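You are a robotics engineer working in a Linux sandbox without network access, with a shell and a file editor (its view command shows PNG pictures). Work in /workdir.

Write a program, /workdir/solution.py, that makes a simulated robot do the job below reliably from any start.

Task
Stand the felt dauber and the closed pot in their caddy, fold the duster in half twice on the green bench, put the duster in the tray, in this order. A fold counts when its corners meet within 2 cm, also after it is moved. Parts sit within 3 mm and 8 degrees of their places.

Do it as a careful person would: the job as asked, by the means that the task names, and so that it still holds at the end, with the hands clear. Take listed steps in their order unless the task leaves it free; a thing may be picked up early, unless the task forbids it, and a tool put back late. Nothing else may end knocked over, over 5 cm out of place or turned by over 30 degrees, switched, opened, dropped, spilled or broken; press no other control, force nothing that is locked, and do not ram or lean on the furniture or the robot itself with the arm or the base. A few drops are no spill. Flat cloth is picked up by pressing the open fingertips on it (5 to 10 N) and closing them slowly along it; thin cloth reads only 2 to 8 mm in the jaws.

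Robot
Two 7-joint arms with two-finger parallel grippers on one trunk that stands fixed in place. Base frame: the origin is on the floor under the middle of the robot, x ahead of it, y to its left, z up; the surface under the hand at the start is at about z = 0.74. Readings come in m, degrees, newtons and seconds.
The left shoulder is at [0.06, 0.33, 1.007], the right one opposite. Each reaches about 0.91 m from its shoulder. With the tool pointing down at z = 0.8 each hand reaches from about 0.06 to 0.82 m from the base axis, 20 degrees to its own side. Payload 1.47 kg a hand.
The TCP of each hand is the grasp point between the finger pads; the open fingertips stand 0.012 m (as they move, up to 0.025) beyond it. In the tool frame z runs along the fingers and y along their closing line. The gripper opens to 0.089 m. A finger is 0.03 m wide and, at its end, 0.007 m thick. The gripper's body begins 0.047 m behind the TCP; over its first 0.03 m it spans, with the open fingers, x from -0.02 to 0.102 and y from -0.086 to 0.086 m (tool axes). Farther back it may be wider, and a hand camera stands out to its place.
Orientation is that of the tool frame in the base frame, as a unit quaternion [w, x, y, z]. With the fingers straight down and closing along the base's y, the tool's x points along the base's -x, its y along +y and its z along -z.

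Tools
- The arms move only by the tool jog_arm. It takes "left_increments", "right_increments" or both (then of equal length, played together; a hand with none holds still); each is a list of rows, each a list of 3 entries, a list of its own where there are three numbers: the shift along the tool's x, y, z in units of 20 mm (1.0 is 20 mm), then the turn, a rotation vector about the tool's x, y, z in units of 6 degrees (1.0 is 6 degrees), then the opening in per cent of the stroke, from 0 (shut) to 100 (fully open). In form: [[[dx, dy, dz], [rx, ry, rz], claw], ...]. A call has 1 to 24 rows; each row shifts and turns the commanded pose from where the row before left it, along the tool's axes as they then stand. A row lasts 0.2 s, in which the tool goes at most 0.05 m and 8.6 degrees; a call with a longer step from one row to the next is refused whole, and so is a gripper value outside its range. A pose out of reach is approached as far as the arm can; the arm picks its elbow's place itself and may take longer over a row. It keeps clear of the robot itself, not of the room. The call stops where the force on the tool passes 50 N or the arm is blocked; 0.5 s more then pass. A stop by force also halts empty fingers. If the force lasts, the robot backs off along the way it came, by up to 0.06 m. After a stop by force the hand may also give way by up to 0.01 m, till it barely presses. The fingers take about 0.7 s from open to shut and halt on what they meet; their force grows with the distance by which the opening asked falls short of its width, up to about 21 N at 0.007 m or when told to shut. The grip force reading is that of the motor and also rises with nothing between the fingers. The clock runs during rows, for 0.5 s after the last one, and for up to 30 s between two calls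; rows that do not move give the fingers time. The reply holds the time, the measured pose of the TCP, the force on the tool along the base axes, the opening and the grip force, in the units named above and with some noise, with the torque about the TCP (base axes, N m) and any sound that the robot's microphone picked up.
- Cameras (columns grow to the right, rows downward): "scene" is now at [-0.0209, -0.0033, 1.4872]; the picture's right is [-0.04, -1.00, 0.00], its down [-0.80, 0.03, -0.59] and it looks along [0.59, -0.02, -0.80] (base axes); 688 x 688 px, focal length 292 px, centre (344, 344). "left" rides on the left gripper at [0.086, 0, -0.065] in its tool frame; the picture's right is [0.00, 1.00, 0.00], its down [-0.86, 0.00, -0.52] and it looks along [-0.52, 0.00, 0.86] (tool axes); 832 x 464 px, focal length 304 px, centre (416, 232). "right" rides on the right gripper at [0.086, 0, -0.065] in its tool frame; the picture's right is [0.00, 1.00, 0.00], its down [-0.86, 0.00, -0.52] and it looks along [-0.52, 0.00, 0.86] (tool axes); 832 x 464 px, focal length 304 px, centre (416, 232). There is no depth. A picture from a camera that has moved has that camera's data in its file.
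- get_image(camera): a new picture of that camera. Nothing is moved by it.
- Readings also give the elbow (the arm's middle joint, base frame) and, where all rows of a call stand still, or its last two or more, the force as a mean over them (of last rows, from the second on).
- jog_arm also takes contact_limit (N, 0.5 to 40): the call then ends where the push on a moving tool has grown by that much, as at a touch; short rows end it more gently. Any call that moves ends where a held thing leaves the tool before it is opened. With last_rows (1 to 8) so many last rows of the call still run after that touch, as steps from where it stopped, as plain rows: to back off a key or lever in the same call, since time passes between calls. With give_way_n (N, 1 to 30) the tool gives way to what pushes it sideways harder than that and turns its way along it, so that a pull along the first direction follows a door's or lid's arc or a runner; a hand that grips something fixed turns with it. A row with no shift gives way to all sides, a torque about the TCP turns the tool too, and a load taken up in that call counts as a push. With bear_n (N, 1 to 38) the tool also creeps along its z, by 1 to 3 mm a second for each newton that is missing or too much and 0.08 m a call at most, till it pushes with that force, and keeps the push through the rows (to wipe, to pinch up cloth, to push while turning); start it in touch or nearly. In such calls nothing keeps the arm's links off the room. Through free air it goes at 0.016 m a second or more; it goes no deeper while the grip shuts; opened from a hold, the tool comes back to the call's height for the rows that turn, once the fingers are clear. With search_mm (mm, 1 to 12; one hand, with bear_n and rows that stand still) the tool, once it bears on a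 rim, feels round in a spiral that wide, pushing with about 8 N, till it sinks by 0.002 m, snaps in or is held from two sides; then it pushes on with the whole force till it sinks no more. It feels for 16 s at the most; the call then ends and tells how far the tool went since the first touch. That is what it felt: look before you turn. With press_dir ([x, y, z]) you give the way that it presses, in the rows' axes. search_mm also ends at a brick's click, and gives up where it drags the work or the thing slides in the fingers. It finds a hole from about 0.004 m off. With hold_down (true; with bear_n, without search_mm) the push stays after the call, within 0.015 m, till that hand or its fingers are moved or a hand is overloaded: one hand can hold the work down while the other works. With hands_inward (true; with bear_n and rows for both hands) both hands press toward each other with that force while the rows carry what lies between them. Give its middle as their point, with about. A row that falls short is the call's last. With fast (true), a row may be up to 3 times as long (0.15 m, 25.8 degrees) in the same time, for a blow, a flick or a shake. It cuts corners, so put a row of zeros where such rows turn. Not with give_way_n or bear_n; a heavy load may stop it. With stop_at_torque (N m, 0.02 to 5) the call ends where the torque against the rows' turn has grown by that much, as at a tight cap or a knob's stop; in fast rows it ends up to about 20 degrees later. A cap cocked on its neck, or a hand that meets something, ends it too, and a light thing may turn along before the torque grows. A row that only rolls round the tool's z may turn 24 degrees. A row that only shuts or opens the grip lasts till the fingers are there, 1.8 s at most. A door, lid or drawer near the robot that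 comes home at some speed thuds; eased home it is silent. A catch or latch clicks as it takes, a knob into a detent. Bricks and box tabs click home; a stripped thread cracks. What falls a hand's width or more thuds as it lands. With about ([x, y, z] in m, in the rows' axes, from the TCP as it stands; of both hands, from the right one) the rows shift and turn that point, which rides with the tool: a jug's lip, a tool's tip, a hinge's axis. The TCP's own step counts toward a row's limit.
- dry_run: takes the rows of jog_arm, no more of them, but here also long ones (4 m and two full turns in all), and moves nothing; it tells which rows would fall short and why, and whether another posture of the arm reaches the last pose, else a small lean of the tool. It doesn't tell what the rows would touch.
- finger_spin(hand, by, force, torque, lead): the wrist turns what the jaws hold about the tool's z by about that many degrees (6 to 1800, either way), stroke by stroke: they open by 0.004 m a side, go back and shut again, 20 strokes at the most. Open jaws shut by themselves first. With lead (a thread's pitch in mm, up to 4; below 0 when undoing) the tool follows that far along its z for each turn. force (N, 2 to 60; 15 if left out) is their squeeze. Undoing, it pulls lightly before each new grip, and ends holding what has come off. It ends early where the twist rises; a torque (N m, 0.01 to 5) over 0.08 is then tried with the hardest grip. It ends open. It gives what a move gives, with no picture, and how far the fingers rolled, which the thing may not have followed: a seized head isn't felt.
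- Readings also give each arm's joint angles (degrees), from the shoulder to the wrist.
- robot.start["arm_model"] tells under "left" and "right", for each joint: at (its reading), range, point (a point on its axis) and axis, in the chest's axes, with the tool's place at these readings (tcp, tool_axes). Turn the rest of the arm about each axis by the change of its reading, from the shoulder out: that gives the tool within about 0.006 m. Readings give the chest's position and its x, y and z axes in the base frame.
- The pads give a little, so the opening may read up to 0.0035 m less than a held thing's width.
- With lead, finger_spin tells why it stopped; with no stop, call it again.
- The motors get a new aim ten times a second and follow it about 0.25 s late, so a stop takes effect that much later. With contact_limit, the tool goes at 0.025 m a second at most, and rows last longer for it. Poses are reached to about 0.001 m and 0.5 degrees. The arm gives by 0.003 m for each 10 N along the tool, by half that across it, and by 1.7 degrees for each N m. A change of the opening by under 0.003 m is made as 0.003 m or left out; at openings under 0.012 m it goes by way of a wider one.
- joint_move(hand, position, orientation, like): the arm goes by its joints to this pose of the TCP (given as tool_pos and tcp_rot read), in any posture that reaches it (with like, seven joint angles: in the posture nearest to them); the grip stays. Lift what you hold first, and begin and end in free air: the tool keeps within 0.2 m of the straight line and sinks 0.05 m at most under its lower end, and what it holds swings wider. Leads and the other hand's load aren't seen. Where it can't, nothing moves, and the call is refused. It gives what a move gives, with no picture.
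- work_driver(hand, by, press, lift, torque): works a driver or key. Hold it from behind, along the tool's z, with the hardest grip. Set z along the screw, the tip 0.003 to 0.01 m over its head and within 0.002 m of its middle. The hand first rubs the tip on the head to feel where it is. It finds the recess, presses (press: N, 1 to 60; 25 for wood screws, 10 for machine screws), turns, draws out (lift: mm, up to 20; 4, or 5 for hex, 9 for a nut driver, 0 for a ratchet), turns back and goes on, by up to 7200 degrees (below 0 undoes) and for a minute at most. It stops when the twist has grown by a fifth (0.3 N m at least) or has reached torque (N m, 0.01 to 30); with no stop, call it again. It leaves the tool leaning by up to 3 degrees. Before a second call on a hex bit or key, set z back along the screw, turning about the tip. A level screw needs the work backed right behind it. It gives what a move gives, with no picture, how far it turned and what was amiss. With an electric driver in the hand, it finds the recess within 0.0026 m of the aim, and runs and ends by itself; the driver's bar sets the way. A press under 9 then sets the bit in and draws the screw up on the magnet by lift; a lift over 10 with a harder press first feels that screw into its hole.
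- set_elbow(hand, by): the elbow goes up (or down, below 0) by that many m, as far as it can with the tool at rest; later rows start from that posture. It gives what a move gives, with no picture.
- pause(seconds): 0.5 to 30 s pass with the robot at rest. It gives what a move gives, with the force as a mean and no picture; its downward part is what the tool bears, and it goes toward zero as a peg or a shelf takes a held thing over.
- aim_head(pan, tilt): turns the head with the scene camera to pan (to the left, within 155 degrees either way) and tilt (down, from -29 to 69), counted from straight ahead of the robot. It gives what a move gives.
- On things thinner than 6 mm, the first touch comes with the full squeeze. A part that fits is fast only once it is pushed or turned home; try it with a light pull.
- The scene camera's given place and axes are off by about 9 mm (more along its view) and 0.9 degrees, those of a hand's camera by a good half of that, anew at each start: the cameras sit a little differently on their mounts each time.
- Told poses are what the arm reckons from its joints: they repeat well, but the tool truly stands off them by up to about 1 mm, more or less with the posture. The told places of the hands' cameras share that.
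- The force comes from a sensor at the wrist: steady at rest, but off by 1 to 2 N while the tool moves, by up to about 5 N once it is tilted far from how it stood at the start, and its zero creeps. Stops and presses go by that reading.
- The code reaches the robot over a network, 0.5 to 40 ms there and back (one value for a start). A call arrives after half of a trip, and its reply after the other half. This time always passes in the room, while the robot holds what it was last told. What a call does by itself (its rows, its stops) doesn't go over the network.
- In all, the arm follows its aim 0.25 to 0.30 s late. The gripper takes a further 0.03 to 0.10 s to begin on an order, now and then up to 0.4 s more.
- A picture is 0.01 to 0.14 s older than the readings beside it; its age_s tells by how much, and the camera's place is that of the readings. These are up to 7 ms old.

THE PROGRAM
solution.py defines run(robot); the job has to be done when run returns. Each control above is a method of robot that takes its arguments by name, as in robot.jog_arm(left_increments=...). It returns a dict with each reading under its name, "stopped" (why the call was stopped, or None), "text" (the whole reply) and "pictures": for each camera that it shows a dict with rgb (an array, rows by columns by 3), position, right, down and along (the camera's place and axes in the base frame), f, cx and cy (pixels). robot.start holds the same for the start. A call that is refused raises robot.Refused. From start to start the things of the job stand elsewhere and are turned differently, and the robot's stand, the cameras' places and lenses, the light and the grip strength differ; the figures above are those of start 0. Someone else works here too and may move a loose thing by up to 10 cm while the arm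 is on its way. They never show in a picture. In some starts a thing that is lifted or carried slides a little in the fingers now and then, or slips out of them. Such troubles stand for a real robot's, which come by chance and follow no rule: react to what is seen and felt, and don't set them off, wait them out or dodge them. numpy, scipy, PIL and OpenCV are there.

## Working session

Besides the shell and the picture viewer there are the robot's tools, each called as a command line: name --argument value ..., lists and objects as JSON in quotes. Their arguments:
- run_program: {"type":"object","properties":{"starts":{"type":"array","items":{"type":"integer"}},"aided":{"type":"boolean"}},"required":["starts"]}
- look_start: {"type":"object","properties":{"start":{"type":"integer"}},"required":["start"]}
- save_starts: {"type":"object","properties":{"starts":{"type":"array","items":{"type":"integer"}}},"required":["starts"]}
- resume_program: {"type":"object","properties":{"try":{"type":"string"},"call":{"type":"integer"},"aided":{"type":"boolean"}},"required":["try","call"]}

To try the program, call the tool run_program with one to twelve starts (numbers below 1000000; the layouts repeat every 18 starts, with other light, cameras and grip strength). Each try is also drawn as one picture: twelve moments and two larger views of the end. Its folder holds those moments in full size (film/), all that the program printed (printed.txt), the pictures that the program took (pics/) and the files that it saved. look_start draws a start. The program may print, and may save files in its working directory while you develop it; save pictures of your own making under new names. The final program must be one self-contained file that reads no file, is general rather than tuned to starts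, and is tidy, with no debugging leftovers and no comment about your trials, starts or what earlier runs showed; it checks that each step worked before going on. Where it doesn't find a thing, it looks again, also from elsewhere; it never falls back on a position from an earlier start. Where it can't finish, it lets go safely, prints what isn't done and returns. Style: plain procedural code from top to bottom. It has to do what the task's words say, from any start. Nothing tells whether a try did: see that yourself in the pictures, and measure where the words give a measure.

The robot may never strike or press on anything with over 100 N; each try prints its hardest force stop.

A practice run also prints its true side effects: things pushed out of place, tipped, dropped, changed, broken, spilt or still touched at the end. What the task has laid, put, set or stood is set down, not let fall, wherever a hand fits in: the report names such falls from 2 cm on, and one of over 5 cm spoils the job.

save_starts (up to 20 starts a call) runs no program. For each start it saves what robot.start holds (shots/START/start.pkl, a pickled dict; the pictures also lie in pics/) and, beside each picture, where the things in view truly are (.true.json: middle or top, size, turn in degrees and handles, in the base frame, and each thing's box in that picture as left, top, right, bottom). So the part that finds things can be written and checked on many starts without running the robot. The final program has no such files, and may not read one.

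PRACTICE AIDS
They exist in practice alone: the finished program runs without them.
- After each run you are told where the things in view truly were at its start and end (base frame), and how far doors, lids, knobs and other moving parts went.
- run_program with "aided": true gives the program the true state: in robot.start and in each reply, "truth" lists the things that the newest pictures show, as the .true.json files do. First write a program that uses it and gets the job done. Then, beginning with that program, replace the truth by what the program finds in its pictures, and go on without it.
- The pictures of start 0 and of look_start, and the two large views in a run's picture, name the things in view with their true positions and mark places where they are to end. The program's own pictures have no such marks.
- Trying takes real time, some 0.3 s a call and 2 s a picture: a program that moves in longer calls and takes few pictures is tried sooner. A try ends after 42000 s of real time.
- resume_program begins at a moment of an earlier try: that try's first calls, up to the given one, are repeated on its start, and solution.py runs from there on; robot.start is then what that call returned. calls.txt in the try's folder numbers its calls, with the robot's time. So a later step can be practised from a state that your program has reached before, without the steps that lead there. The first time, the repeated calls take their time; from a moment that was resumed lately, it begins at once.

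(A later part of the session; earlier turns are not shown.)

```bash
cd /workdir; cat src/e_main.py src/z_dev.py; for f in dev/rep.py dev/lg.sh dev/cu.py dev/sn.py dev/resume.py dev/xc.py; do echo "== $f"; cat $f; done; nproc; ls runs | tail -20
```

```text
# ---------------------------------------------------------------- the job

def begin(robot):
    S.update(robot=robot, reply=robot.start, model=robot.start['arm_model'], chest=np.array(robot.start['chest position']))
    AT.clear()
    for hand, side in SIDE.items():
        picture = robot.start['pictures'][hand]['rgb']
        S[hand + ' mount'], S[hand + ' green'] = find_mount(picture), bench_colour(picture)
        yaw = bearing(pos(hand) - shoulder(hand)) + side * (robot.start[hand + '_joint angles'][6] + 170)
        AIM[hand] = np.array([0, 0, 0, yaw, 0, 0, 100.])
        AIM[hand] = measured(hand)


def run(robot):
    begin(robot)
    hover('left', (0.42, 0.42), 1.08, 270)
    S['corner'] = find_bench(look('left'))
    if not survey(['caddy', 'dauber', 'pot', 'lid', 'tray']):
        return
    for name in ('dauber', 'pot', 'lid'):
        if not stow(name):
            print('Not done:', name)
    mark_out()
    outline = fold_duster()
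    if outline is not None:
        lay_in_tray(outline)
        see_duster(AT['tray'][:2], 0.97)
    park('right')


# ================= development hooks
import functools, builtins, traceback, time
LOG = open('log.txt', 'w')
def log(*a): builtins.print('t%.0f' % S['reply']['time'] if 'reply' in S else '', *a, file=LOG, flush=True)
TN = {'dauber': 'felt dauber', 'lying dauber': 'felt dauber', 'pot': 'turned pot', 'lid': 'turned lid'}
TRUE = {}
def _upd(r):
    t = r.get('truth')
    if isinstance(t, dict): t = t.get('things', t)
    for x in t or []: TRUE[x['name']] = x
def mm(v): return '(' + ' '.join('%.0f' % (1000 * x) for x in v) + ')'
def tpos(name):
    t = TRUE.get(TN.get(name, name))
    return None if t is None else np.array((t.get('centre') or t['top'])[:2])
def tstate(name):
    t = TRUE.get(TN.get(name, name))
    return '' if t is None or 'foot_top_z' not in t else '%s foot %.1f tilt %s' % (mm(t['centre'][:2]), t['foot_top_z'][0] * 1000, t['tilt'])
def gaps():
    t = TRUE.get('duster')
    if t is None: return ''
    C = np.array(t['own_corners']); d = lambda i, j: np.linalg.norm(C[i] - C[j]) * 1000
    g = sorted([d(0, 1), d(2, 3), d(0, 3), d(1, 2), d(0, 2), d(1, 3)])
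    return 'gap %s top %.0f ' % ('%.0f' % g[-1] if g[-1] < 100 else '%.0f,%.0f' % tuple(g[:2]), t['top_z'] * 1000 - 740) + ''.join(mm(c - [0, 0, 0.74]) for c in C)
class Spy:
    def __init__(self, r): self.r = r; self.start = r.start; self.Refused = r.Refused; _upd(r.start)
    def __getattr__(self, k):
        f = getattr(self.r, k)
        def g(**kw):
            try: r = f(**kw)
            except self.Refused as e: log('  REFUSED', k, str(e)[:150]); raise
            _upd(r)
            if k == 'get_image': S['pic'] = r['pictures'][kw['camera']]
            if r.get('stopped') and 'as much as was asked' not in r['stopped']: log('  STOP', k, r['stopped'][:160])
            if 'out of reach' in r.get('text', ''): log('  SHORT', [l[-90:] for l in r['text'].split('\n') if 'out of reach' in l][:1], {h: AIM[h].round(2).tolist() for h in SIDE if h + '_increments' in kw})
            if 'search_mm' in kw: log('  SEARCH from', [mm(pos(h)) for h in SIDE if h + '_increments' in kw])
            return r
        return g
def hook(name, after):
    if name not in globals(): return
    f = globals()[name]
    @functools.wraps(f)
    def g(*a, **k):
        r = f(*a, **k)
        try: after(r, *a, **k)
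        except Exception: log('hook', name, traceback.format_exc()[-300:])
        return r
    globals()[name] = g
def _find(r, view, name, *a, **k):
    t = tpos(name)
    log(' find', name, None if r is None else '%s %.0f sc%.2f err%s' % (mm(r[:2]), r[3], match(view, name, r), mm(r[:2] - t) if t is not None else ''), tstate(name) if r is None or (t is not None and length(r[:2] - t) > 0.004) else '')
hook('find', _find)
hook('swing', lambda r, h, p: r or log('  NOSWING', h, p.round(2).tolist()))
for _n in ('pick', 'carry', 'insert', 'seated'):
    hook(_n, lambda r, h, name, *a, _n=_n: log(_n, h, name, r, mm(pos(h)), 'w%.1f' % (width(h) * 1000), 'F', np.round(S['reply'][h + '_force']).tolist(), tstate(name)))
hook('stow', lambda r, name: log('STOW', name, r))
hook('find_bench', lambda r, v: log('bench', mm(r), mm(np.array(TRUE['green bench']['top'][:2]) + [-0.34, 0.64]) if 'green bench' in TRUE else ''))
import pickle
DBG = []; DATA = []
def tile(im, tag):
    cv2.putText(im, str(tag), (4, 16), 0, 0.5, (255, 255, 255), 1)
    DBG.append(im)
    r = DBG + [np.zeros_like(im)] * (-len(DBG) % 6)
    cv2.imwrite('dbg.jpg', np.vstack([np.hstack(r[k:k + 6]) for k in range(0, len(r), 6)]))
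def _trace(r, view, centre, z):
    if r is None: return log(' trace None')
    c = (r.min(0) + r.max(0)) / 2; half = 0.2 if np.ptp(r, axis=0).max() > 0.22 else 0.125; cell = half / 150
    im = np.ascontiguousarray(chart(view, S['pic']['rgb'], c, half, z, cell)[0][:300, :300][::-1, ::-1, ::-1])
    px = lambda p: tuple(int(round(v)) for v in (299 - (p[:2] - c + half) / cell)[::-1])
    t = TRUE.get('duster')
    for k, q in enumerate(np.array(t['own_corners']) if t else []):
        cv2.circle(im, px(q), 2, (255, 0, 0), 1); cv2.putText(im, str(k), px(q), 0, 0.45, (255, 60, 60), 1)
    S.setdefault('in vain', []); e = best_edge(r)
    if e: cv2.line(im, px(r[e[0][0]]), px(r[e[1][0]]), (0, 0, 255), 1)
    m, stray = sides_of(r)
    txt = 'A%.2f %.0fx%.0f s%.0f' % (area(r) / EDGE ** 2, *(1000 * np.sort(length(m[:2] - m[2:]))), 1000 * stray)
    tile(im, 't%.0f ' % S['reply']['time'] + txt); log('T', txt, gaps() if area(r) < 0.06 and stray < 0.04 else '')
    DATA.append(dict(view={k: view[k] for k in ('at', 'axes')}, rgb=S['pic']['rgb'], outline=r, truth=t, time=S['reply']['time'], green={h: S[h + ' green'] for h in SIDE}, AT=dict(AT), corner=S['corner'], AIM=dict(AIM), S={k: v for k, v in S.items() if k not in ('robot', 'reply', 'pic')}))
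    pickle.dump(DATA, open('data.pkl', 'wb'))
hook('trace_duster', _trace)
def state(): return ' | '.join('%s w%.1f' % (mm(pos(h)), width(h) * 1000) for h in SIDE)
for _n in ('pinch_edge', 'lift_pair', 'take_pair', 'abandon', 'drape'):
    hook(_n, lambda r, *a, _n=_n, **k: r or log(' ' + _n, r, state()))
def mark(tag): log('   ', tag, gaps().split('top')[-1])
hook('stretch', lambda r: log('  span', r and round(r * 1000), [round(width(h) * 1000, 1) for h in SIDE]))
for _n in ('spread', 'shake_out', 'fold_sheet', 'fold_strip', 'lay_in_tray'):
    hook(_n, lambda r, *a, _n=_n, **k: log(_n.upper()))
hook('mark_out', lambda r: log('patch', mm(S['patch']), mm(S['corner'])))
_run = run
def run(robot):
    try: _run(Spy(robot))
    except Exception: log(traceback.format_exc()); raise
== dev/rep.py
import sys,glob,cv2,numpy as np
ims=[]
for d in sorted(glob.glob('/workdir/runs/%s_*'%sys.argv[1])):
    if len(sys.argv)>2 and d.split('start')[1] not in sys.argv[2:]: continue
    im=cv2.imread(d+'/dbg.jpg')
    if im is None: continue
    cv2.putText(im,d.split('start')[1],(4,290),0,1,(0,255,255),2); ims.append(im)
im=np.vstack(ims); k=min(0.85,2000/im.shape[0])
cv2.imwrite('/workdir/dev/v.jpg',cv2.resize(im,None,fx=k,fy=k,interpolation=cv2.INTER_AREA))
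== dev/lg.sh
#!/bin/sh
# lg.sh RUN : cloth part of the logs
for d in /workdir/runs/$1_*; do echo "## ${d##*start}"; grep -v " find \|pick \|carry \|insert \|seated \|bench \|STOW .* True\|SPREAD\|FOLD_\|SEARCH" $d/log.txt | cut -c1-200; done
== dev/cu.py
# cu.py RUN:K ... close-ups of looks
import pickle,cv2,numpy as np,sys,glob
t=[]
for a in sys.argv[1:]:
    r,ks=a.split(':'); D=pickle.load(open(glob.glob('/workdir/runs/%s*'%r)[0]+'/data.pkl','rb'))
    for k in ks.split(','):
        d=D[int(k)]; rgb=d['rgb']; v=d['view']; o=d['outline']
        P=lambda p:(lambda q:q[...,:2]/q[...,2:]*303.6+[415.5,231.5])((p-v['at'])@v['axes'])
        U=P(np.c_[o,0*o[:,0]+0.745]); u=(U.min(0)+U.max(0))/2; R=int(np.ptp(U,axis=0).max()/2+14)
        im=np.ascontiguousarray(cv2.resize(cv2.getRectSubPix(rgb,(2*R,2*R),(float(u[0]),float(u[1]))),(480,480),interpolation=cv2.INTER_CUBIC)[...,::-1])
        im=cv2.convertScaleAbs(im,alpha=1.3)
        if d['truth']:
            for c in d['truth']['own_corners']: cv2.circle(im,tuple(int(x) for x in (P(np.array(c))-u+R)*240/R),2,(255,0,0),1)
        t.append(im)
n=min(3,len(t)); t+=[t[0]*0]*(-len(t)%n)
cv2.imwrite('/workdir/dev/v.jpg',np.vstack([np.hstack(t[i:i+n]) for i in range(0,len(t),n)]))
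== dev/sn.py
import sys,glob,cv2,numpy as np
d=glob.glob('/workdir/runs/%s_*'%sys.argv[1])[0]
ims=[cv2.imread(d+'/'+n) for n in ('snap.jpg','dbg.jpg')]; ims=[cv2.resize(i,(1500,i.shape[0]*1500//i.shape[1])) for i in ims if i is not None]
cv2.imwrite('/workdir/dev/v.jpg',np.vstack(ims))
== dev/resume.py
# resume.py RUN K EXPERIMENT : builds a solution.py that goes on from the K-th look at the duster
from o2 import *
import pickle,re,os,base64
run_,k,exp=sys.argv[1],int(sys.argv[2]),sys.argv[3]
d='/workdir/runs/'+run_; D=pickle.load(open(d+'/data.pkl','rb'))[k]
if 'S' in D: st=D['S']; aim=D['AIM']
else:
    calib(d); s0,_=load(int(run_.split('start')[1])%18); AT.update(D['AT']); S['corner']=D['corner']; mark_out()
    st={k:v for k,v in S.items() if k!='robot'}; st.update(model=s0['arm_model'],chest=np.array(s0['chest position']),trailing=np.zeros(2))
    aim={'left':np.r_[S['patch']+[0,0.09],1.12,270,0,0,100],'right':np.array([0.42,-0.56,1.06,-150,0,0,100])}
st['in vain']=[]
def plain(v): return {k:plain(x) for k,x in v.items()} if isinstance(v,dict) else ('np',v.tolist()) if isinstance(v,np.ndarray) else v
code='''
array=np.array
def _un(v): return {k:_un(x) for k,x in v.items()} if isinstance(v,dict) else np.array(v[1]) if isinstance(v,tuple) and v[0]=='np' else v
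def _run(robot):
    S.update(_un(%r)); AT.update(_un(%r)); AIM.update(_un(%r)); S['robot']=robot; S['reply']=robot.pause(seconds=0.5)
    experiment()
'''%(plain(st),plain(D['AT']),plain(aim))
open('/workdir/solution.py','w').write(''.join(open(f).read() for f in sorted(glob.glob('/workdir/src/[a-ez]_*.py')))+code+open('/workdir/dev/'+exp).read())
compile(open('/workdir/solution.py').read(),'s','exec')
print([l[:60] for l in open(d+'/calls.txt') if 'get_image' in l and abs(float(re.findall(r'[\d.]+',l)[1])-D['time'])<1.5])
== dev/xc.py
SN=[]
def snap(hand,tag):
    p=S['robot'].get_image(camera=hand)['pictures'][hand]['rgb']
    im=cv2.convertScaleAbs(np.ascontiguousarray(p[164:464,216:616,::-1]),alpha=1.4); cv2.putText(im,tag+' w%.1f'%(1000*width(hand)),(4,16),0,0.55,(255,255,255),1); SN.append(im)
    r=SN+[im*0]*(-len(SN)%4); cv2.imwrite('snap.jpg',np.vstack([np.hstack(r[k:k+4]) for k in range(0,len(r),4)]))
    log('  ',tag,mm(pos(hand)),'w%.1f'%(1000*width(hand)),gaps())
def wipe(hand,a,b,h,**o):
    yaw=nearest(bearing(b-a)+90,180*SIDE[hand],180)
    hover(hand,a,0.85,yaw,0)
    travel({hand:[pose_of(hand,z=0.765+h)]},0.02)
    travel({hand:[pose_of(hand,b)]},0.012,**o); rise(hand,0.86); log('  wiped',gaps())
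def carry_test(outline,side,depth=0.05,thick=0.003):
    middles = sides_of(outline)[0]
    crease = np.argmin(middles @ side)
    inward = unit(middles[crease - 2] - middles[crease])
    pinch_edge('right', middles[crease], inward, depth, thick); snap('right','pinched')
    way = heading(nearest(AT['tray'][3], -90, 90))
    yaw = AIM['right'][3] + nearest(bearing(way) - bearing(-inward), 0)
    p0=AIM['right'][:2].copy()
    travel({'right':[pose_of('right', p0+0.01*inward, 0.8, lean=(0, 0))]},0.018); snap('right','up')
    travel({'right':[pose_of('right', p0+0.04*inward, 0.95, lean=(0, 0))]},0.018); snap('right','hung')
    slope = ((-0.13, 0.95), (-0.13, 0.95), (-0.1, 0.92), (-0.04, 0.86), (0.02, 0.81), (0.05, 0.79), (0.06, 0.778))
    travel({'right': [leaned('right', pose_of('right', AT['tray'][:2] + s * way, z, yaw, (0, 0))) for s, z in slope]}, 0.018); snap('right','laid')
    move('right',grip=25,rest=1); snap('right','open')
    rise('right',0.82); snap('right','off')
    return way
2
032_start26
032_start27
032_start29
033_start20
033_start21
033_start27
033_start30
034_start20
035_start20
036_start20
037_start22
037_start23
037_start24
037_start28
037_start31
037_start33
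038_start22
039_start22
040_start22
041_start22
```

```bash
cd /workdir/dev; python3 rep.py 037; sh lg.sh 037 | cut -c1-150 | head -120
```

```text
## 22
t85 patch (528 88) (348 269)
t95 T A0.27 130x201 s73 
t130   span 157 [3.6, 2.3]
t153 T A0.56 191x282 s43 
t177   STOP jog_arm stopped in row 4 (left hand): the held thing left the tool; the commanded pose is now the measured one
t178  lift_pair False (510 226 832) w0.0 | (517 3 830) w2.0
t191  drape None (420 560 1060) w88.4 | (418 89 860) w26.8
t191  abandon None (420 560 1060) w88.4 | (418 89 860) w26.8
t202 T A0.31 100x217 s157 
t234   span 257 [3.6, 3.2]
t258 T A0.57 209x239 s154 
t293   span 226 [2.0, 2.0]
t316 T A0.97 303x311 s72 
t346   span 237 [2.0, 1.6]
t370 T A1.01 311x314 s13 
t396   span 280 [2.0, 2.0]
t413 T A0.52 158x319 s5 gap 8,14 top 13 (523 -75 1)(528 -66 11)(527 241 9)(526 240 1)
t429     landed  37 (516 175 13)(524 187 33)(525 238 8)(523 238 1)
t430     opened  35 (516 188 30)(523 235 25)(524 238 7)(523 237 1)
t440 T A0.26 157x160 s4 gap 20 top 21 (519 235 21)(526 242 5)(524 238 2)(523 237 1)
t440 via B
t469 LAY_IN_TRAY
t475 T A0.29 164x171 s14 gap 28 top 39 (765 -154 16)(748 -134 6)(753 -139 6)(752 -152 6)
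## 23
t34   STOP jog_arm stopped in row 3 (right hand): it sank and bears again, or is held from two sides; the commanded pose is now the measured one
t87 patch (532 82) (352 271)
t97 T A0.28 127x200 s89 
t131   span 172 [2.2, 2.5]
t154 T A0.68 236x256 s147 
t190   span 220 [2.2, 1.4]
t213 T A0.76 250x273 s129 
t247   STOP jog_arm stopped in row 4 (right hand): the held thing left the tool; the commanded pose is now the measured one
t248  lift_pair False (696 210 1065) w2.2 | (696 -43 1064) w0.0
t261  drape None (422 82 860) w27.4 | (420 -560 1060) w88.6
t261  abandon None (422 82 860) w27.4 | (420 -560 1060) w88.6
t267 T A0.32 106x283 s117 
t305   span 277 [3.6, 2.2]
t328 T A0.67 246x259 s154 
t363   span 239 [2.2, 2.2]
t385 T A0.78 242x307 s19 
t416   span 222 [2.5, 2.2]
t438 T A0.98 309x312 s81 
t454   STOP jog_arm stopped in row 8 (left hand): the held thing left the tool; the commanded pose is now the measured one
t463  lift_pair False (696 206 1069) w0.0 | (697 -42 1069) w2.2
t477  drape None (420 560 1060) w88.9 | (422 82 859) w26.6
t477  abandon None (420 560 1060) w88.9 | (422 82 859) w26.6
t488 T A0.36 127x225 s117 
t514   span 158 [2.5, 2.2]
t536 T A0.56 183x311 s52 
t562   span 228 [2.2, 3.6]
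t585 T A0.94 305x307 s71 
t627   span 240 [2.2, 1.4]
t649 T A0.97 309x309 s70 
t686   span 224 [2.2, 2.2]
## 24
t86 patch (530 136) (350 319)
t95 T A0.25 116x191 s93 
t116  drape None (419 139 857) w26.9 | (420 -559 1060) w88.3
t116 SHAKE_OUT
t122 T A0.26 118x206 s80 
t160   span 193 [2.3, 11.3]
t183 T A0.60 203x284 s102 
t208   STOP jog_arm stopped in row 16 (right hand): the held thing left the tool; the commanded pose is now the measured one
t212  lift_pair False (411 259 1066) w2.1 | (428 19 1063) w0.0
t226  drape None (419 136 860) w27.1 | (420 -560 1060) w88.3
t226  abandon None (419 136 860) w27.1 | (420 -560 1060) w88.3
t231 T A0.32 149x183 s118 
t259  drape None (418 137 858) w26.5 | (420 -560 1060) w88.3
t259 SHAKE_OUT
t265 T A0.36 129x244 s108 
t297   span 308 [2.3, 2.3]
t320 T A0.51 210x234 s144 
t354   span 274 [3.2, 9.9]
t376 T A0.53 171x237 s166 
t410   span 274 [6.0, 2.3]
t434 T A0.58 180x259 s164 
t471   span 175 [2.1, 2.8]
t494 T A0.93 303x306 s67 
t527   span 219 [2.1, 2.1]
t549 T A0.97 306x309 s33 
t582   span 236 [2.3, 1.6]
t606 T A1.01 311x314 s10 
t642   span 279 [2.1, 2.1]
## 28
t84 patch (478 64) (298 271)
t93 T A0.30 130x216 s87 
t128   span 239 [3.5, 3.5]
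t151 T A0.59 186x309 s15 gap 136,161 top 30 (483 216 7)(347 212 15)(326 -73 1)(486 -94 1)
t177   span 230 [3.2, 2.1]
t200 T A0.96 305x307 s30 
t235   span None [0.0, 2.1]
t248  drape None (420 560 1060) w88.9 | (370 63 860) w27.3
t248  abandon None (420 560 1060) w88.9 | (370 63 860) w27.3
t257 T A0.29 107x223 s138 
t296   span 339 [2.4, 2.8]
t320 T A0.40 126x261 s203 
t349   span 205 [2.4, 2.1]
t372 T A0.88 289x290 s139 
t399   STOP jog_arm stopped in row 3 (right hand): the held thing left the tool; the commanded pose is now the measured one
t400  lift_pair False (604 -59 803) w2.4 | (352 -80 804) w0.3
t416  drape None (368 64 860) w26.2 | (420 -560 1060) w88.9
t416  abandon None (368 64 860) w26.2 | (420 -560 1060) w88.9
t424 T A0.49 154x212 s189 
t456   span None [2.4, 0.0]
t468  drape None (367 62 861) w26.2 | (420 -560 1060) w88.9
t468  abandon None (367 62 861) w26.2 | (420 -560 1060) w88.9
t474 T A0.30 105x213 s157 
t510   span 241 [2.8, 2.4]
t533 T A0.62 214x269 s152 
t549   STOP jog_arm stopped in row 11 (left hand): the held thing left the tool; the commanded pose is now the measured one
t554  take_pair False (486 188 767) w0.0 | (546 -5 770) w3.5
t570 T A0.58 203x249 s151 
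t608   STOP jog_arm stopped in row 4 (right hand): the held thing left the tool; the commanded pose is now the measured one
t609   span None [2.1, 0.0]
t622  drape None (367 64 861) w26.9 | (420 -560 1060) w88.6
t622  abandon None (367 64 861) w26.9 | (420 -560 1060) w88.6
t628 T A0.28 101x205 s160 
t665   span 317 [2.4, 2.8]
## 31
```

View /workdir/dev/v.jpg

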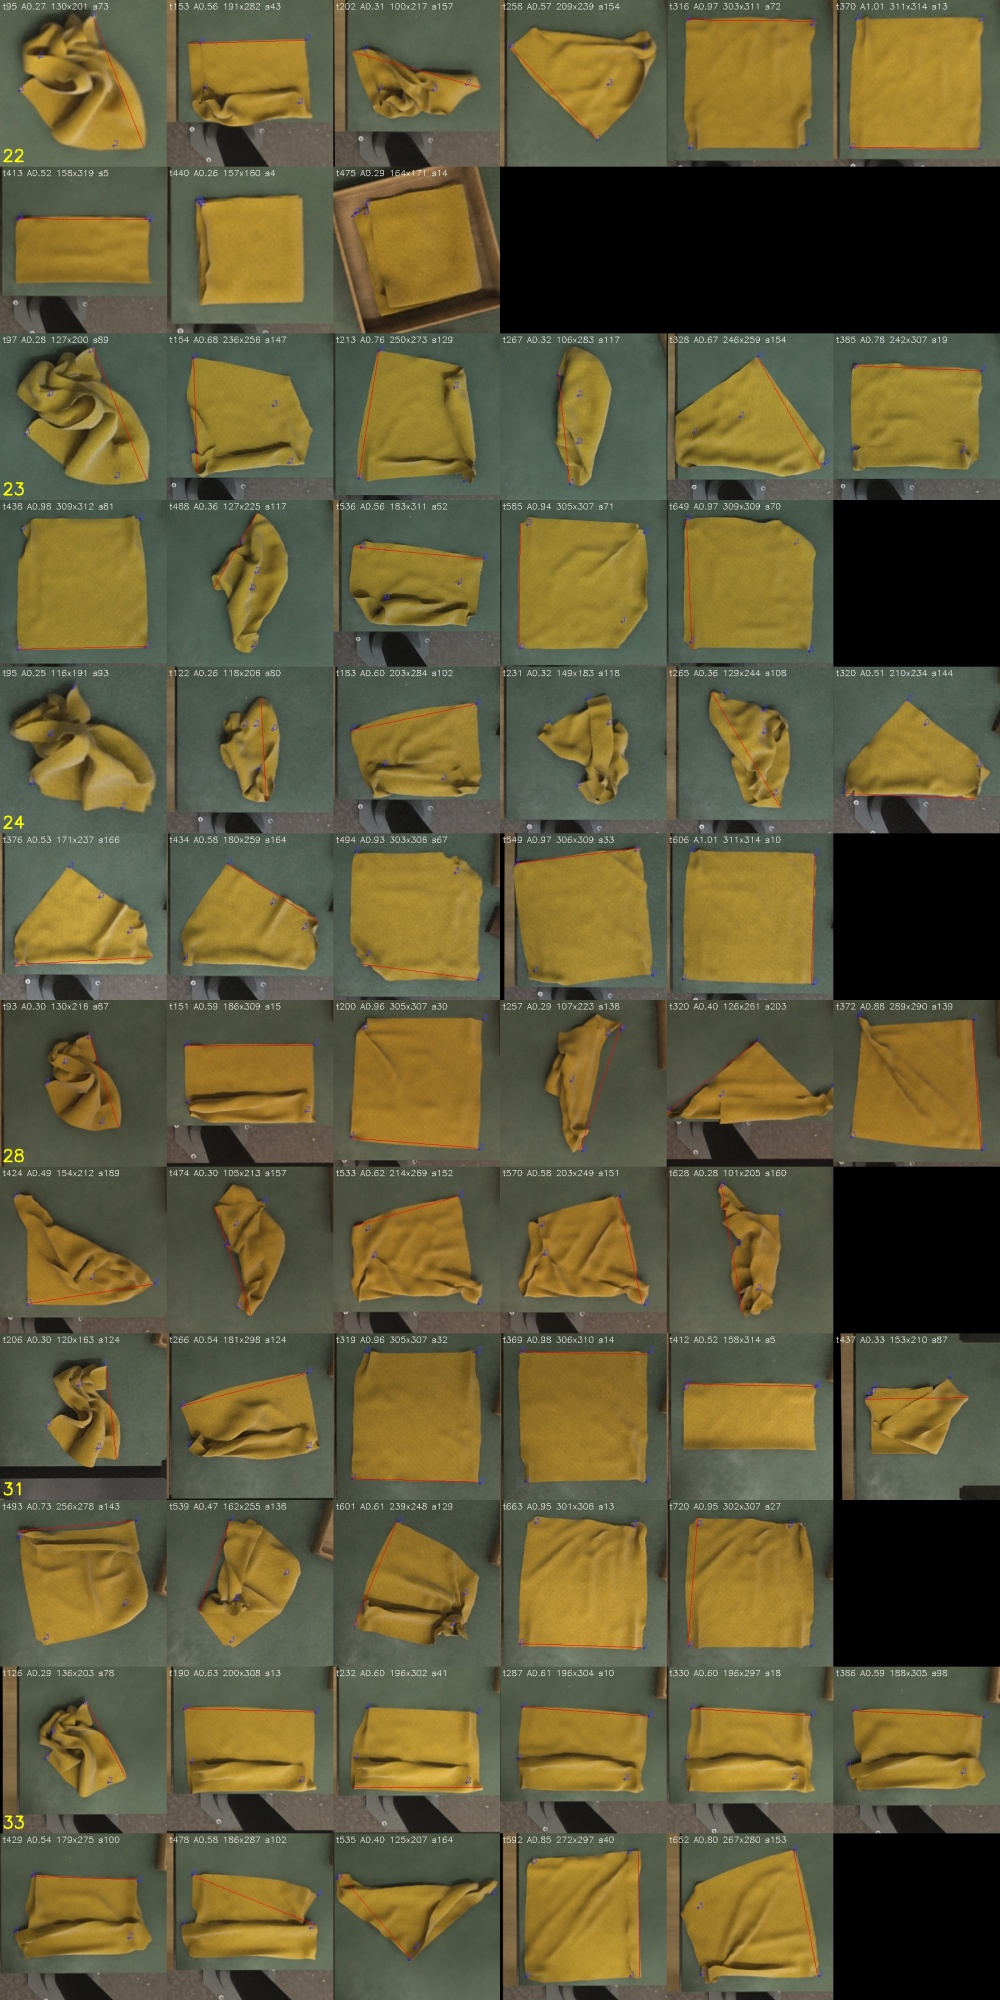

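```bash
cd /workdir; ls -t dev | head -60 | tr '\n' ' '; echo; ls runs | tr '\n' ' '; echo; ls runs/041_start22; for r in runs/0{06,07,08,09,10,11,12,13,14,15,16,17,18,19,20}_*; do echo "# $r $(wc -l < $r/log.txt 2>/dev/null)"; done 2>/dev/null | head -40; cat dev/x5.py
```

```text
v.jpg x5.py x4.py resume.py sn.py xc.py cu.py lg.sh y1.py x3.py x2.py x1.py rep.py t9.py v.png t8.py t7.py o2.py t6.py t4.py motion.py t5.py t3.py t2.py t1.py off.py sight.py e21.py dbg.py e20.py e17.py e19.py e18.py e16.py e15.py e14.py e13.py e12.py e11.py e10.py e9.py e8.py e7.py mk.sh model.py base_old.py e6.py base.py col1.py geo2.py cal4.py e5.py geo1.py cal5.py cal3.py cal1.py cal2.py e4.py e3.py mont.py 
002_start0 003_start0 004_start3 005_start3 006_start3 007_start0 007_start3 007_start7 007_start9 008_start0 009_start1 009_start3 010_start1 010_start3 011_start1 012_start3 013_start3 014_start3 015_start3 016_start3 017_start3 018_start3 019_start3 020_start3 021_start3 022_start3 023_start3 024_start3 025_start3 026_start3 027_start3 028_start3 029_start3 030_start3 031_start3 032_start18 032_start19 032_start25 032_start26 032_start27 032_start29 033_start20 033_start21 033_start27 033_start30 034_start20 035_start20 036_start20 037_start22 037_start23 037_start24 037_start28 037_start31 037_start33 038_start22 039_start22 040_start22 041_start22 
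calls.txt
data.pkl
dbg.jpg
film
film.png
log.txt
pics
printed.txt
snap.jpg
solution.py
# runs/006_start3 
# runs/007_start0 
# runs/007_start3 
# runs/007_start7 
# runs/007_start9 
# runs/008_start0 
# runs/009_start1 
# runs/009_start3 
# runs/010_start1 
# runs/010_start3 
# runs/011_start1 
# runs/012_start3 
# runs/013_start3 36
# runs/014_start3 10
# runs/015_start3 13
# runs/016_start3 20
# runs/017_start3 7
# runs/018_start3 8
# runs/019_start3 7
# runs/020_start3 7
SN=[]
def snap(hand,tag):
    p=S['robot'].get_image(camera=hand)['pictures'][hand]['rgb']
    im=cv2.convertScaleAbs(np.ascontiguousarray(p[164:464,216:616,::-1]),alpha=1.4); cv2.putText(im,tag+' w%.1f'%(1000*width(hand)),(4,16),0,0.55,(255,255,255),1); SN.append(im)
    r=SN+[im*0]*(-len(SN)%4); cv2.imwrite('snap.jpg',np.vstack([np.hstack(r[k:k+4]) for k in range(0,len(r),4)]))
    log('  ',tag,mm(pos(hand)),'w%.1f'%(1000*width(hand)),gaps())
def wipe(hand,a,b,h,**o):
    yaw=nearest(bearing(b-a)+90,180*SIDE[hand],180)
    hover(hand,a,0.85,yaw,0)
    travel({hand:[pose_of(hand,z=0.765+h)]},0.02)
    travel({hand:[pose_of(hand,b)]},0.012,**o); rise(hand,0.86); log('  wiped',gaps())
def carry_test(outline,side,depth=0.05,thick=0.003):
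    middles = sides_of(outline)[0]
    crease = np.argmin(middles @ side)
    inward = unit(middles[crease - 2] - middles[crease])
    pinch_edge('right', middles[crease], inward, depth, thick); snap('right','pinched')
    way = heading(nearest(AT['tray'][3], -90, 90))
    yaw = AIM['right'][3] + nearest(bearing(way) - bearing(-inward), 0)
    p0=AIM['right'][:2].copy()
    travel({'right':[pose_of('right', p0+0.01*inward, 0.8, lean=(0, 0))]},0.018); snap('right','up')
    travel({'right':[pose_of('right', p0+0.04*inward, 0.95, lean=(0, 0))]},0.018); snap('right','hung')
    slope = ((-0.13, 0.95), (-0.13, 0.95), (-0.1, 0.92), (-0.04, 0.86), (0.02, 0.81), (0.05, 0.79), (0.06, 0.778))
    travel({'right': [leaned('right', pose_of('right', AT['tray'][:2] + s * way, z, yaw, (0, 0))) for s, z in slope]}, 0.018); snap('right','laid')
    move('right',grip=25,rest=1); snap('right','open')
    rise('right',0.82); snap('right','off')
    return way
def gf(h): return 'gf%.1f'%S['reply'][h+'_grip_force']
def mark(tag): snap('left',tag+' '+gf('left'))
def experiment():
    for shut in (0.013,0.010,0.008):
        o=see_duster(S['patch']); m=sides_of(o)[0]; k=np.argmax(length(m[:2]-m[2:])); a,b=sorted(m[k::2],key=lambda p:p[1]); w=unit(b-a)
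        pinch_edge('left',a,w,0.042,0.0015,shut); mark('pinched')
        p=AIM['left'][:2].copy()
        move('left',p+0.04*w,0.87,lean=(0,0),step=0.02); mark('up')
        move('left',p-0.005*w,0.772,step=0.02); move('left',p-0.025*w,0.774,grip=55,rest=2); rise('left',0.82); mark('off')
    o=see_duster(S['patch']); S['short']=0.008; S['shut']=0.009; fold_strip(o)
    o=see_duster(S['patch']+[-0.06,0.08],0.97)
```

```bash
cd /workdir; for r in runs/0{13,14,15,16,17,18,19,20,21,22,23,24,25,26,27,28,29,30,31}_*; do echo "# $r"; (cat $r/log.txt 2>/dev/null || cat $r/printed.txt) | grep -i "pinch\|w[0-9]\|width" | cut -c1-130 | head -6; done | head -120
```

```text
# runs/013_start3
pinched t100 528 207 766 F -0.1 0.1 6.1 w1.9 | 348 -250 997 F 0.2 -0.1 -0.1 w44.4 || 573 343 741, 311 366 770, 348 81 741, 535 68 
   freed t103 526 208 796 F 0.2 0.2 -0.1 w44.9 | 349 -250 997 F 0.3 -0.1 0.2 w44.4 || 567 353 741, 309 365 770, 345 80 741, 531 58
pinched t109 535 216 766 F -0.8 0.6 8.0 w2.4 | 348 -250 997 F 0.0 -0.1 0.0 w44.4 || 586 323 741, 299 364 768, 360 83 741, 546 77 7
   freed t112 533 218 797 F 0.2 -0.2 -0.1 w44.4 | 349 -250 997 F 0.2 0.0 -0.1 w44.4 || 580 356 741, 297 364 768, 359 82 741, 545 7
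pinched t123 548 216 766 F 0.7 -0.2 7.0 w2.9 | 348 -250 997 F 0.0 -0.1 0.0 w44.4 || 593 325 741, 300 367 767, 375 84 741, 564 93 7
   freed t126 546 217 796 F 0.4 0.0 -0.2 w58.0 | 349 -250 997 F -0.1 0.0 0.2 w44.4 || 590 336 741, 298 366 765, 376 86 744, 564 99
# runs/014_start3
pinched t105 537 348 766 F -0.9 -0.1 8.1 w1.9 | 498 71 766 F -0.3 0.7 5.8 w1.9 || 545 365 740, 289 367 765, 349 79 748, 508 53 740
up t107 369 375 1065 F 0.6 -0.4 -0.5 w1.9 | 371 124 1065 F 0.0 0.1 -0.4 w1.9 || 375 389 1029, 383 393 776, 369 91 778, 377 110 102
taut t109 370 398 1066 F 0.0 -0.5 -0.3 w1.9 | 372 102 1067 F -0.1 1.2 0.6 w1.9 || 375 406 1026, 381 395 776, 370 94 778, 377 90 10
laid t114 571 395 769 F 0.1 0.1 0.2 w1.9 | 570 107 769 F -0.3 0.3 -0.2 w1.9 || 558 402 740, 304 398 741, 305 92 741, 585 97 741 0.
unpinched t116 594 395 765 F -0.6 -0.2 2.6 w48.8 | 593 107 765 F -0.8 0.1 3.4 w48.8 || 558 402 740, 307 394 741, 314 87 741, 626 9
open t118 594 395 849 F 0.3 -0.1 0.0 w48.4 | 594 107 849 F 0.1 0.1 0.5 w48.8 || 556 402 741, 307 394 741, 314 87 741, 625 97 741 0
# runs/015_start3
pinched t136 461 380 766 F -0.4 0.6 7.4 w1.9 | 468 109 766 F -0.2 -0.3 5.8 w1.9 || 543 402 741, 324 394 741, 333 85 741, 607 95 74
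up t140 581 384 927 F 0.2 -0.1 -0.2 w1.9 | 587 110 925 F 0.1 -0.2 0.0 w1.9 || 594 407 761, 592 399 763, 587 92 762, 596 91 758 0.0
laid t144 410 379 769 F 0.5 0.0 0.2 w1.9 | 416 105 768 F 0.7 0.5 0.3 w1.9 || 563 404 741, 562 398 741, 507 94 741, 571 92 741 0.48
open t146 370 378 851 F 0.6 -0.2 0.2 w22.1 | 377 104 855 F 0.5 0.1 0.2 w22.1 || 563 404 741, 562 398 741, 508 94 741, 571 92 741 0
pinched t166 475 252 769 F 1.0 -0.5 5.5 w7.2 | 448 -250 951 F 0.3 0.4 0.1 w22.1 || 557 386 742, 556 382 741, 491 106 741, 545 96 7
up t170 482 373 928 F 0.0 -0.1 -0.2 w2.9 | 448 -250 951 F 0.5 0.3 0.2 w22.1 || 533 383 760, 530 384 758, 493 363 741, 512 321 741 
# runs/016_start3
pinched t136 462 380 766 F -0.8 0.5 7.4 w1.9 | 468 110 766 F 0.0 0.8 6.7 w1.9 || 544 402 741, 326 395 741, 333 86 741, 607 95 741 
up t140 320 379 922 F 0.3 -0.3 -0.1 w1.9 | 328 104 920 F 0.4 -0.1 -0.1 w1.9 || 316 402 757, 315 395 758, 313 87 758, 322 86 753 0.
laid t144 540 382 769 F 0.0 -0.1 1.1 w1.9 | 546 109 767 F 0.1 -0.1 2.1 w1.9 || 400 402 741, 399 394 741, 407 86 741, 408 85 741 0.
open t147 580 384 877 F 0.1 -0.1 0.2 w18.0 | 587 110 874 F 0.3 0.0 0.0 w18.0 || 400 402 741, 399 394 741, 406 87 742, 405 87 741 0
# runs/017_start3
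pinched t163 480 243 767 F -1.1 0.2 9.2 w10.3 | 450 -249 947 F 0.2 0.2 -0.1 w18.0 || 402 381 741, 403 370 742, 409 110 742, 407 10
up t167 475 364 922 F 0.2 -0.1 -0.3 w10.3 | 450 -249 947 F 0.1 0.2 -0.1 w18.0 || 426 382 741, 418 358 766, 433 349 751, 493 228 74
laid t171 479 145 770 F 0.3 0.1 0.3 w10.3 | 450 -249 947 F 0.1 0.2 -0.2 w18.0 || 480 368 741, 413 272 741, 440 286 752, 485 174 74
open t174 480 105 876 F 0.2 0.0 -0.3 w22.3 | 450 -249 947 F 0.2 0.4 -0.1 w18.0 || 480 364 747, 407 257 741, 439 283 752, 484 170 7
# runs/018_start3
pinched t171 535 244 766 F -0.3 -0.3 7.1 w3.2 | 425 245 769 F 0.6 0.8 7.0 w2.4 || 402 386 741, 400 374 741, 406 105 742, 405 102 7
up t176 496 84 922 F -0.2 -0.1 -0.1 w3.2 | 387 82 921 F 0.4 0.4 -0.1 w2.4 || 364 73 751, 364 78 770, 364 49 765, 366 54 753 0.09
laid t180 492 305 772 F -1.6 -1.3 0.7 w3.2 | 384 301 770 F 2.3 -0.2 3.6 w2.4 || 362 159 741, 350 187 742, 363 160 743, 361 158 742
open t183 492 345 839 F 0.3 -0.1 -0.2 w22.1 | 381 340 815 F 0.3 0.3 0.1 w22.3 || 357 163 741, 346 190 742, 346 181 741, 356 163 74
# runs/019_start3
pinched t173 536 244 766 F 0.7 0.0 10.8 w3.2 | 426 226 767 F 0.9 0.0 9.1 w4.3 || 418 392 741, 413 380 741, 410 106 741, 413 97 741
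up t176 535 244 925 F 0.0 0.0 -0.1 w3.2 | 424 226 922 F 0.3 0.2 -0.1 w1.9 || 460 288 741, 421 246 745, 396 211 775, 481 195 741 0.
turned t178 475 247 925 F 1.6 0.5 -0.8 w3.2 | 386 182 923 F -1.0 -0.3 0.4 w1.9 || 433 279 741, 378 194 744, 363 166 774, 494 181 7
# runs/020_start3
pinched t172 536 244 767 F -0.5 -0.7 9.6 w9.2 | 413 234 767 F 1.0 -0.5 10.4 w0.8 || 411 395 741, 410 384 742, 400 109 742, 400 105
up t176 535 244 924 F 0.0 0.0 -0.3 w1.9 | 412 234 923 F 0.3 -0.1 -0.2 w0.8 || 495 312 741, 432 252 745, 427 223 744, 485 164 741 0
turned t178 475 248 924 F 0.9 0.2 -0.6 w1.9 | 385 184 923 F -0.4 -0.2 0.1 w0.8 || 494 312 741, 398 187 744, 397 180 742, 502 171 7
# runs/021_start3
pinched t168 535 244 766 F -1.6 1.0 9.9 w2.9 | 420 230 768 F 1.9 -0.5 8.9 w2.4 || 417 382 741, 413 369 741, 404 123 741, 406 116 7
up t171 534 245 924 F -1.4 -0.5 -0.3 w2.9 | 418 231 924 F 1.9 0.3 -0.1 w2.4 || 463 255 741, 432 239 763, 396 223 790, 469 202 741 
turned t174 475 248 925 F 1.1 0.0 -0.5 w2.9 | 385 183 924 F -0.6 0.2 0.4 w2.4 || 412 221 741, 395 192 763, 367 168 791, 455 185 74
# runs/022_start3
pinched t170 422 242 769 F 0.1 0.4 7.0 w5.6 | 450 -249 947 F 0.3 0.3 -0.1 w18.0 || 382 380 741, 382 372 741, 382 114 741, 394 97 7
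unpinched t174 422 243 767 F -1.0 0.2 7.3 w49.2 | 450 -248 947 F 0.2 0.2 -0.2 w18.0 || 388 390 741, 388 382 741, 390 104 741, 402 
pinched t185 410 300 768 F 0.7 -0.6 6.9 w7.2 | 450 -249 947 F 0.3 0.2 -0.2 w18.0 || 379 369 741, 379 356 741, 374 115 741, 394 94 
unpinched t188 409 300 766 F -1.6 0.2 8.6 w49.2 | 450 -249 947 F 0.1 0.1 0.0 w18.0 || 388 393 741, 386 380 741, 374 116 741, 394 9
pinched t197 408 186 770 F 0.3 0.7 5.7 w3.2 | 450 -248 947 F 0.2 0.0 0.1 w18.0 || 381 387 741, 379 374 741, 369 135 741, 387 113 7
unpinched t199 409 186 767 F -1.7 0.9 9.2 w49.6 | 450 -249 947 F 0.0 0.1 0.2 w18.0 || 381 387 741, 379 374 741, 372 111 741, 393 9
# runs/023_start3
pinched t166 533 244 766 F -0.5 0.3 7.6 w3.2 | 423 244 769 F -0.2 0.3 6.7 w1.9 || 413 394 741, 407 379 741, 409 106 741, 414 96 74
up t169 533 246 922 F 0.2 -0.1 -0.2 w3.2 | 422 243 920 F 0.4 0.0 -0.2 w1.9 || 449 275 741, 416 243 757, 411 228 755, 460 202 741 0
turned t173 576 201 931 F 0.1 -0.2 -0.2 w3.2 | 518 108 931 F -0.1 0.2 -0.1 w1.9 || 498 171 741, 514 103 768, 519 90 765, 503 164 7
laid t177 388 317 770 F 1.0 -0.3 1.3 w3.2 | 331 222 767 F 0.8 0.0 0.3 w1.9 || 501 177 741, 451 133 742, 452 127 741, 525 171 743 0
open t180 364 334 876 F 0.5 -0.5 -0.2 w17.3 | 306 238 875 F 0.8 0.3 -0.1 w18.0 || 500 177 741, 451 133 742, 452 127 741, 525 171 7
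# runs/024_start3
pinched t161 466 361 768 F -0.1 1.7 6.9 w7.9 | 450 -248 947 F 0.3 -0.1 0.0 w18.0 || 408 379 741, 404 365 741, 406 80 742, 405 79 7
up t164 467 245 883 F 0.0 -0.4 -0.3 w1.9 | 450 -248 947 F 0.5 0.2 0.1 w18.0 || 406 391 741, 417 219 852, 406 80 742, 405 79 741 0.
laid t166 468 138 778 F 0.0 0.5 0.0 w1.9 | 450 -248 947 F -0.1 0.2 -0.1 w18.0 || 371 332 741, 410 138 748, 406 80 742, 405 79 741 
open t169 470 109 878 F 0.1 0.2 0.0 w26.8 | 450 -248 947 F -0.1 0.3 -0.1 w18.0 || 371 332 741, 407 140 746, 406 80 742, 405 79 741
# runs/025_start3
pinched t136 457 380 766 F -0.2 -1.0 6.4 w1.9 | 464 109 766 F -0.7 -0.5 7.7 w1.9 || 544 403 741, 323 394 741, 331 85 741, 605 94 7
up t140 317 377 923 F 0.4 -0.1 -0.1 w1.9 | 322 103 920 F 0.0 0.1 -0.1 w1.9 || 314 399 757, 312 393 758, 308 85 759, 316 85 754 0.1
laid t145 536 382 769 F 0.1 0.0 0.4 w1.9 | 542 108 767 F 0.0 -0.4 0.9 w1.9 || 395 400 741, 395 393 742, 402 86 741, 403 84 741 0.4
open t147 576 384 877 F 0.1 0.2 -0.2 w18.0 | 582 109 875 F 0.2 0.2 -0.6 w18.0 || 395 400 741, 395 394 742, 400 88 741, 401 87 741 
pinched t173 529 243 766 F 0.5 -0.9 6.7 w3.2 | 410 243 769 F -0.3 -1.3 7.0 w7.2 || 412 395 741, 409 384 741, 396 109 742, 395 106 
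up t176 528 246 920 F 0.2 0.0 -0.2 w3.2 | 409 243 920 F 0.2 0.0 -0.1 w1.9 || 420 263 741, 406 246 755, 403 228 754, 436 211 741 0.
# runs/026_start3
pinched t174 529 244 766 F -0.2 -0.6 5.6 w3.6 | 409 244 768 F -0.3 -1.4 7.7 w3.2 || 412 384 741, 406 367 741, 398 123 742, 397 120
up t177 528 245 921 F 0.1 -0.1 -0.1 w3.2 | 408 242 920 F 0.6 0.2 -0.1 w3.2 || 429 262 741, 404 251 773, 402 225 771, 403 227 766 0
turned t180 578 204 931 F 0.2 -0.2 -0.1 w3.2 | 514 103 931 F 0.3 0.2 -0.1 w3.2 || 516 120 748, 503 103 783, 520 89 782, 517 91 776
laid t185 390 319 770 F 0.8 0.1 0.8 w3.6 | 328 219 767 F 1.4 0.1 1.8 w4.0 || 476 149 741, 431 141 741, 440 138 742, 443 136 741 0.
open t188 366 336 876 F 0.2 -0.2 -0.1 w17.5 | 302 236 874 F 0.2 0.2 0.4 w18.0 || 467 200 741, 424 186 741, 431 189 742, 436 185 74
# runs/027_start3
press t160 422 112 762 F -1.0 0.2 8.1 w61.6 | 449 -250 948 F 0.4 0.0 0.1 w18.0 || 395 400 741, 395 394 742, 403 88 744, 400 87 741
pinched t163 423 141 766 F 0.8 -2.2 8.9 w2.9 | 449 -250 948 F 0.1 0.2 -0.3 w18.0 || 393 396 741, 394 390 742, 396 140 757, 402 142
up t165 420 170 847 F 0.1 -0.2 -0.2 w2.9 | 449 -250 948 F 0.1 0.1 0.0 w18.0 || 393 396 741, 394 390 742, 394 169 838, 400 169 824 
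back t168 421 140 847 F 0.0 -0.2 0.3 w44.4 | 450 -250 948 F 0.4 0.3 0.0 w18.0 || 393 396 741, 394 390 742, 383 118 741, 394 137 74
press t173 416 369 762 F -0.8 0.3 7.4 w61.6 | 449 -250 948 F 0.2 0.0 -0.3 w18.0 || 393 397 741, 395 390 742, 383 118 741, 394 137 
pinched t176 418 339 766 F -0.2 2.4 9.0 w5.6 | 449 -250 948 F 0.1 0.0 -0.2 w18.0 || 400 339 751, 400 340 751, 383 118 741, 393 135
# runs/028_start3
swept t192 440 59 771 F 0.2 -0.2 0.2 w0.0 | 450 -250 948 F 0.0 0.3 0.3 w18.0 || 390 70 749, 398 53 763, 389 32 741, 401 51 741 0.2
press t206 350 500 1000 F 0.2 0.0 -0.3 w88.8 | 465 232 762 F -0.5 1.4 6.5 w57.1 || 389 72 746, 392 60 754, 389 30 741, 401 50 741 
pinched t208 350 500 1000 F 0.1 0.0 -0.2 w88.8 | 465 206 765 F -0.2 4.3 8.0 w0.0 || 389 72 746, 392 60 754, 389 30 741, 401 50 741
pinched 01 15 23 23 03 26 12 33 02 42 13 19 top 0.763
up t212 350 500 1000 F 0.0 -0.2 -0.2 w88.8 | 466 163 944 F 0.3 -0.1 0.1 w0.0 || 389 72 746, 392 60 754, 389 30 741, 401 50 741 0.2
laid t222 350 500 1000 F 0.1 0.0 -0.1 w88.8 | 598 -150 774 F 0.2 0.2 -0.1 w0.0 || 389 72 746, 392 60 754, 389 30 741, 401 50 741 0
# runs/029_start3
press t197 350 500 1000 F 0.1 -0.4 -0.1 w88.8 | 465 217 763 F -1.9 -0.7 7.8 w57.1 || 394 139 746, 393 132 758, 386 102 741, 395 11
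pinched t200 350 500 1000 F 0.2 -0.4 0.1 w88.8 | 465 192 766 F -0.2 2.4 8.1 w10.0 || 391 143 746, 391 133 758, 383 96 741, 393 120
pinched 01 16 23 26 03 24 12 41 02 48 13 21 top 0.773
up t203 350 500 1000 F 0.2 -0.2 -0.2 w88.8 | 465 150 943 F 0.2 0.0 -0.4 w4.3 || 385 125 840, 392 124 826, 380 140 818, 390 154 813
laid t211 350 500 1000 F 0.2 -0.1 -0.3 w88.8 | 647 -80 774 F -0.6 -0.2 3.1 w4.0 || 546 -18 758, 534 -28 762, 528 -21 746, 529 -31 
# runs/030_start3
press t160 420 382 765 F -2.0 0.1 7.4 w42.4 | 449 -250 948 F 0.2 0.0 0.1 w18.0 || 395 400 741, 396 393 742, 400 88 741, 401 87 741
pinched t163 422 363 766 F -0.7 2.5 11.0 w6.7 | 449 -250 948 F 0.2 0.2 0.3 w18.0 || 397 364 742, 403 365 753, 399 90 741, 399 88 7
up t166 421 237 882 F 0.2 0.2 -0.3 w5.6 | 449 -250 948 F 0.3 0.1 -0.2 w18.0 || 396 243 856, 398 242 863, 399 89 741, 400 87 741 0.
laid t168 424 111 778 F 0.0 -0.3 0.3 w5.3 | 449 -250 948 F 0.2 0.1 -0.1 w18.0 || 398 126 755, 400 123 761, 401 88 742, 400 86 741 
open t171 423 98 844 F 0.2 0.1 -0.2 w22.3 | 449 -250 948 F 0.5 0.1 -0.1 w18.0 || 398 116 754, 399 93 757, 399 86 742, 399 86 741 0
stroked t180 425 106 766 F 0.5 0.2 0.3 w79.6 | 449 -250 948 F 0.1 0.0 -0.1 w18.0 || 397 96 747, 396 91 749, 396 93 742, 396 93 741
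# runs/031_start3
press t160 465 378 764 F -3.1 0.3 8.8 w51.6 | 449 -250 948 F 0.3 0.0 0.0 w18.0 || 395 400 741, 396 393 742, 400 88 741, 401 87 741
pinched t163 468 354 766 F -0.6 2.4 9.7 w2.9 | 449 -250 948 F 0.1 0.2 0.1 w18.0 || 415 387 743, 417 383 746, 399 92 742, 399 89 74
up t166 466 238 873 F 0.4 -0.3 -0.1 w2.9 | 449 -250 948 F 0.2 0.1 -0.1 w18.0 || 401 261 850, 412 267 860, 399 91 742, 399 89 741 0
laid t168 468 121 775 F 0.4 -0.2 0.4 w2.9 | 449 -250 948 F 0.1 0.2 -0.1 w18.0 || 403 150 760, 409 146 766, 401 91 742, 399 88 741 
open t171 468 106 845 F -0.1 -0.1 -0.2 w22.8 | 449 -250 948 F 0.1 0.0 0.0 w18.0 || 399 96 760, 403 80 751, 399 89 742, 399 88 741 
stroked t180 470 116 765 F 0.5 -0.4 -0.1 w80.4 | 449 -250 948 F 0.0 -0.1 -0.2 w18.0 || 398 69 746, 395 77 742, 398 91 741, 399 91 
```

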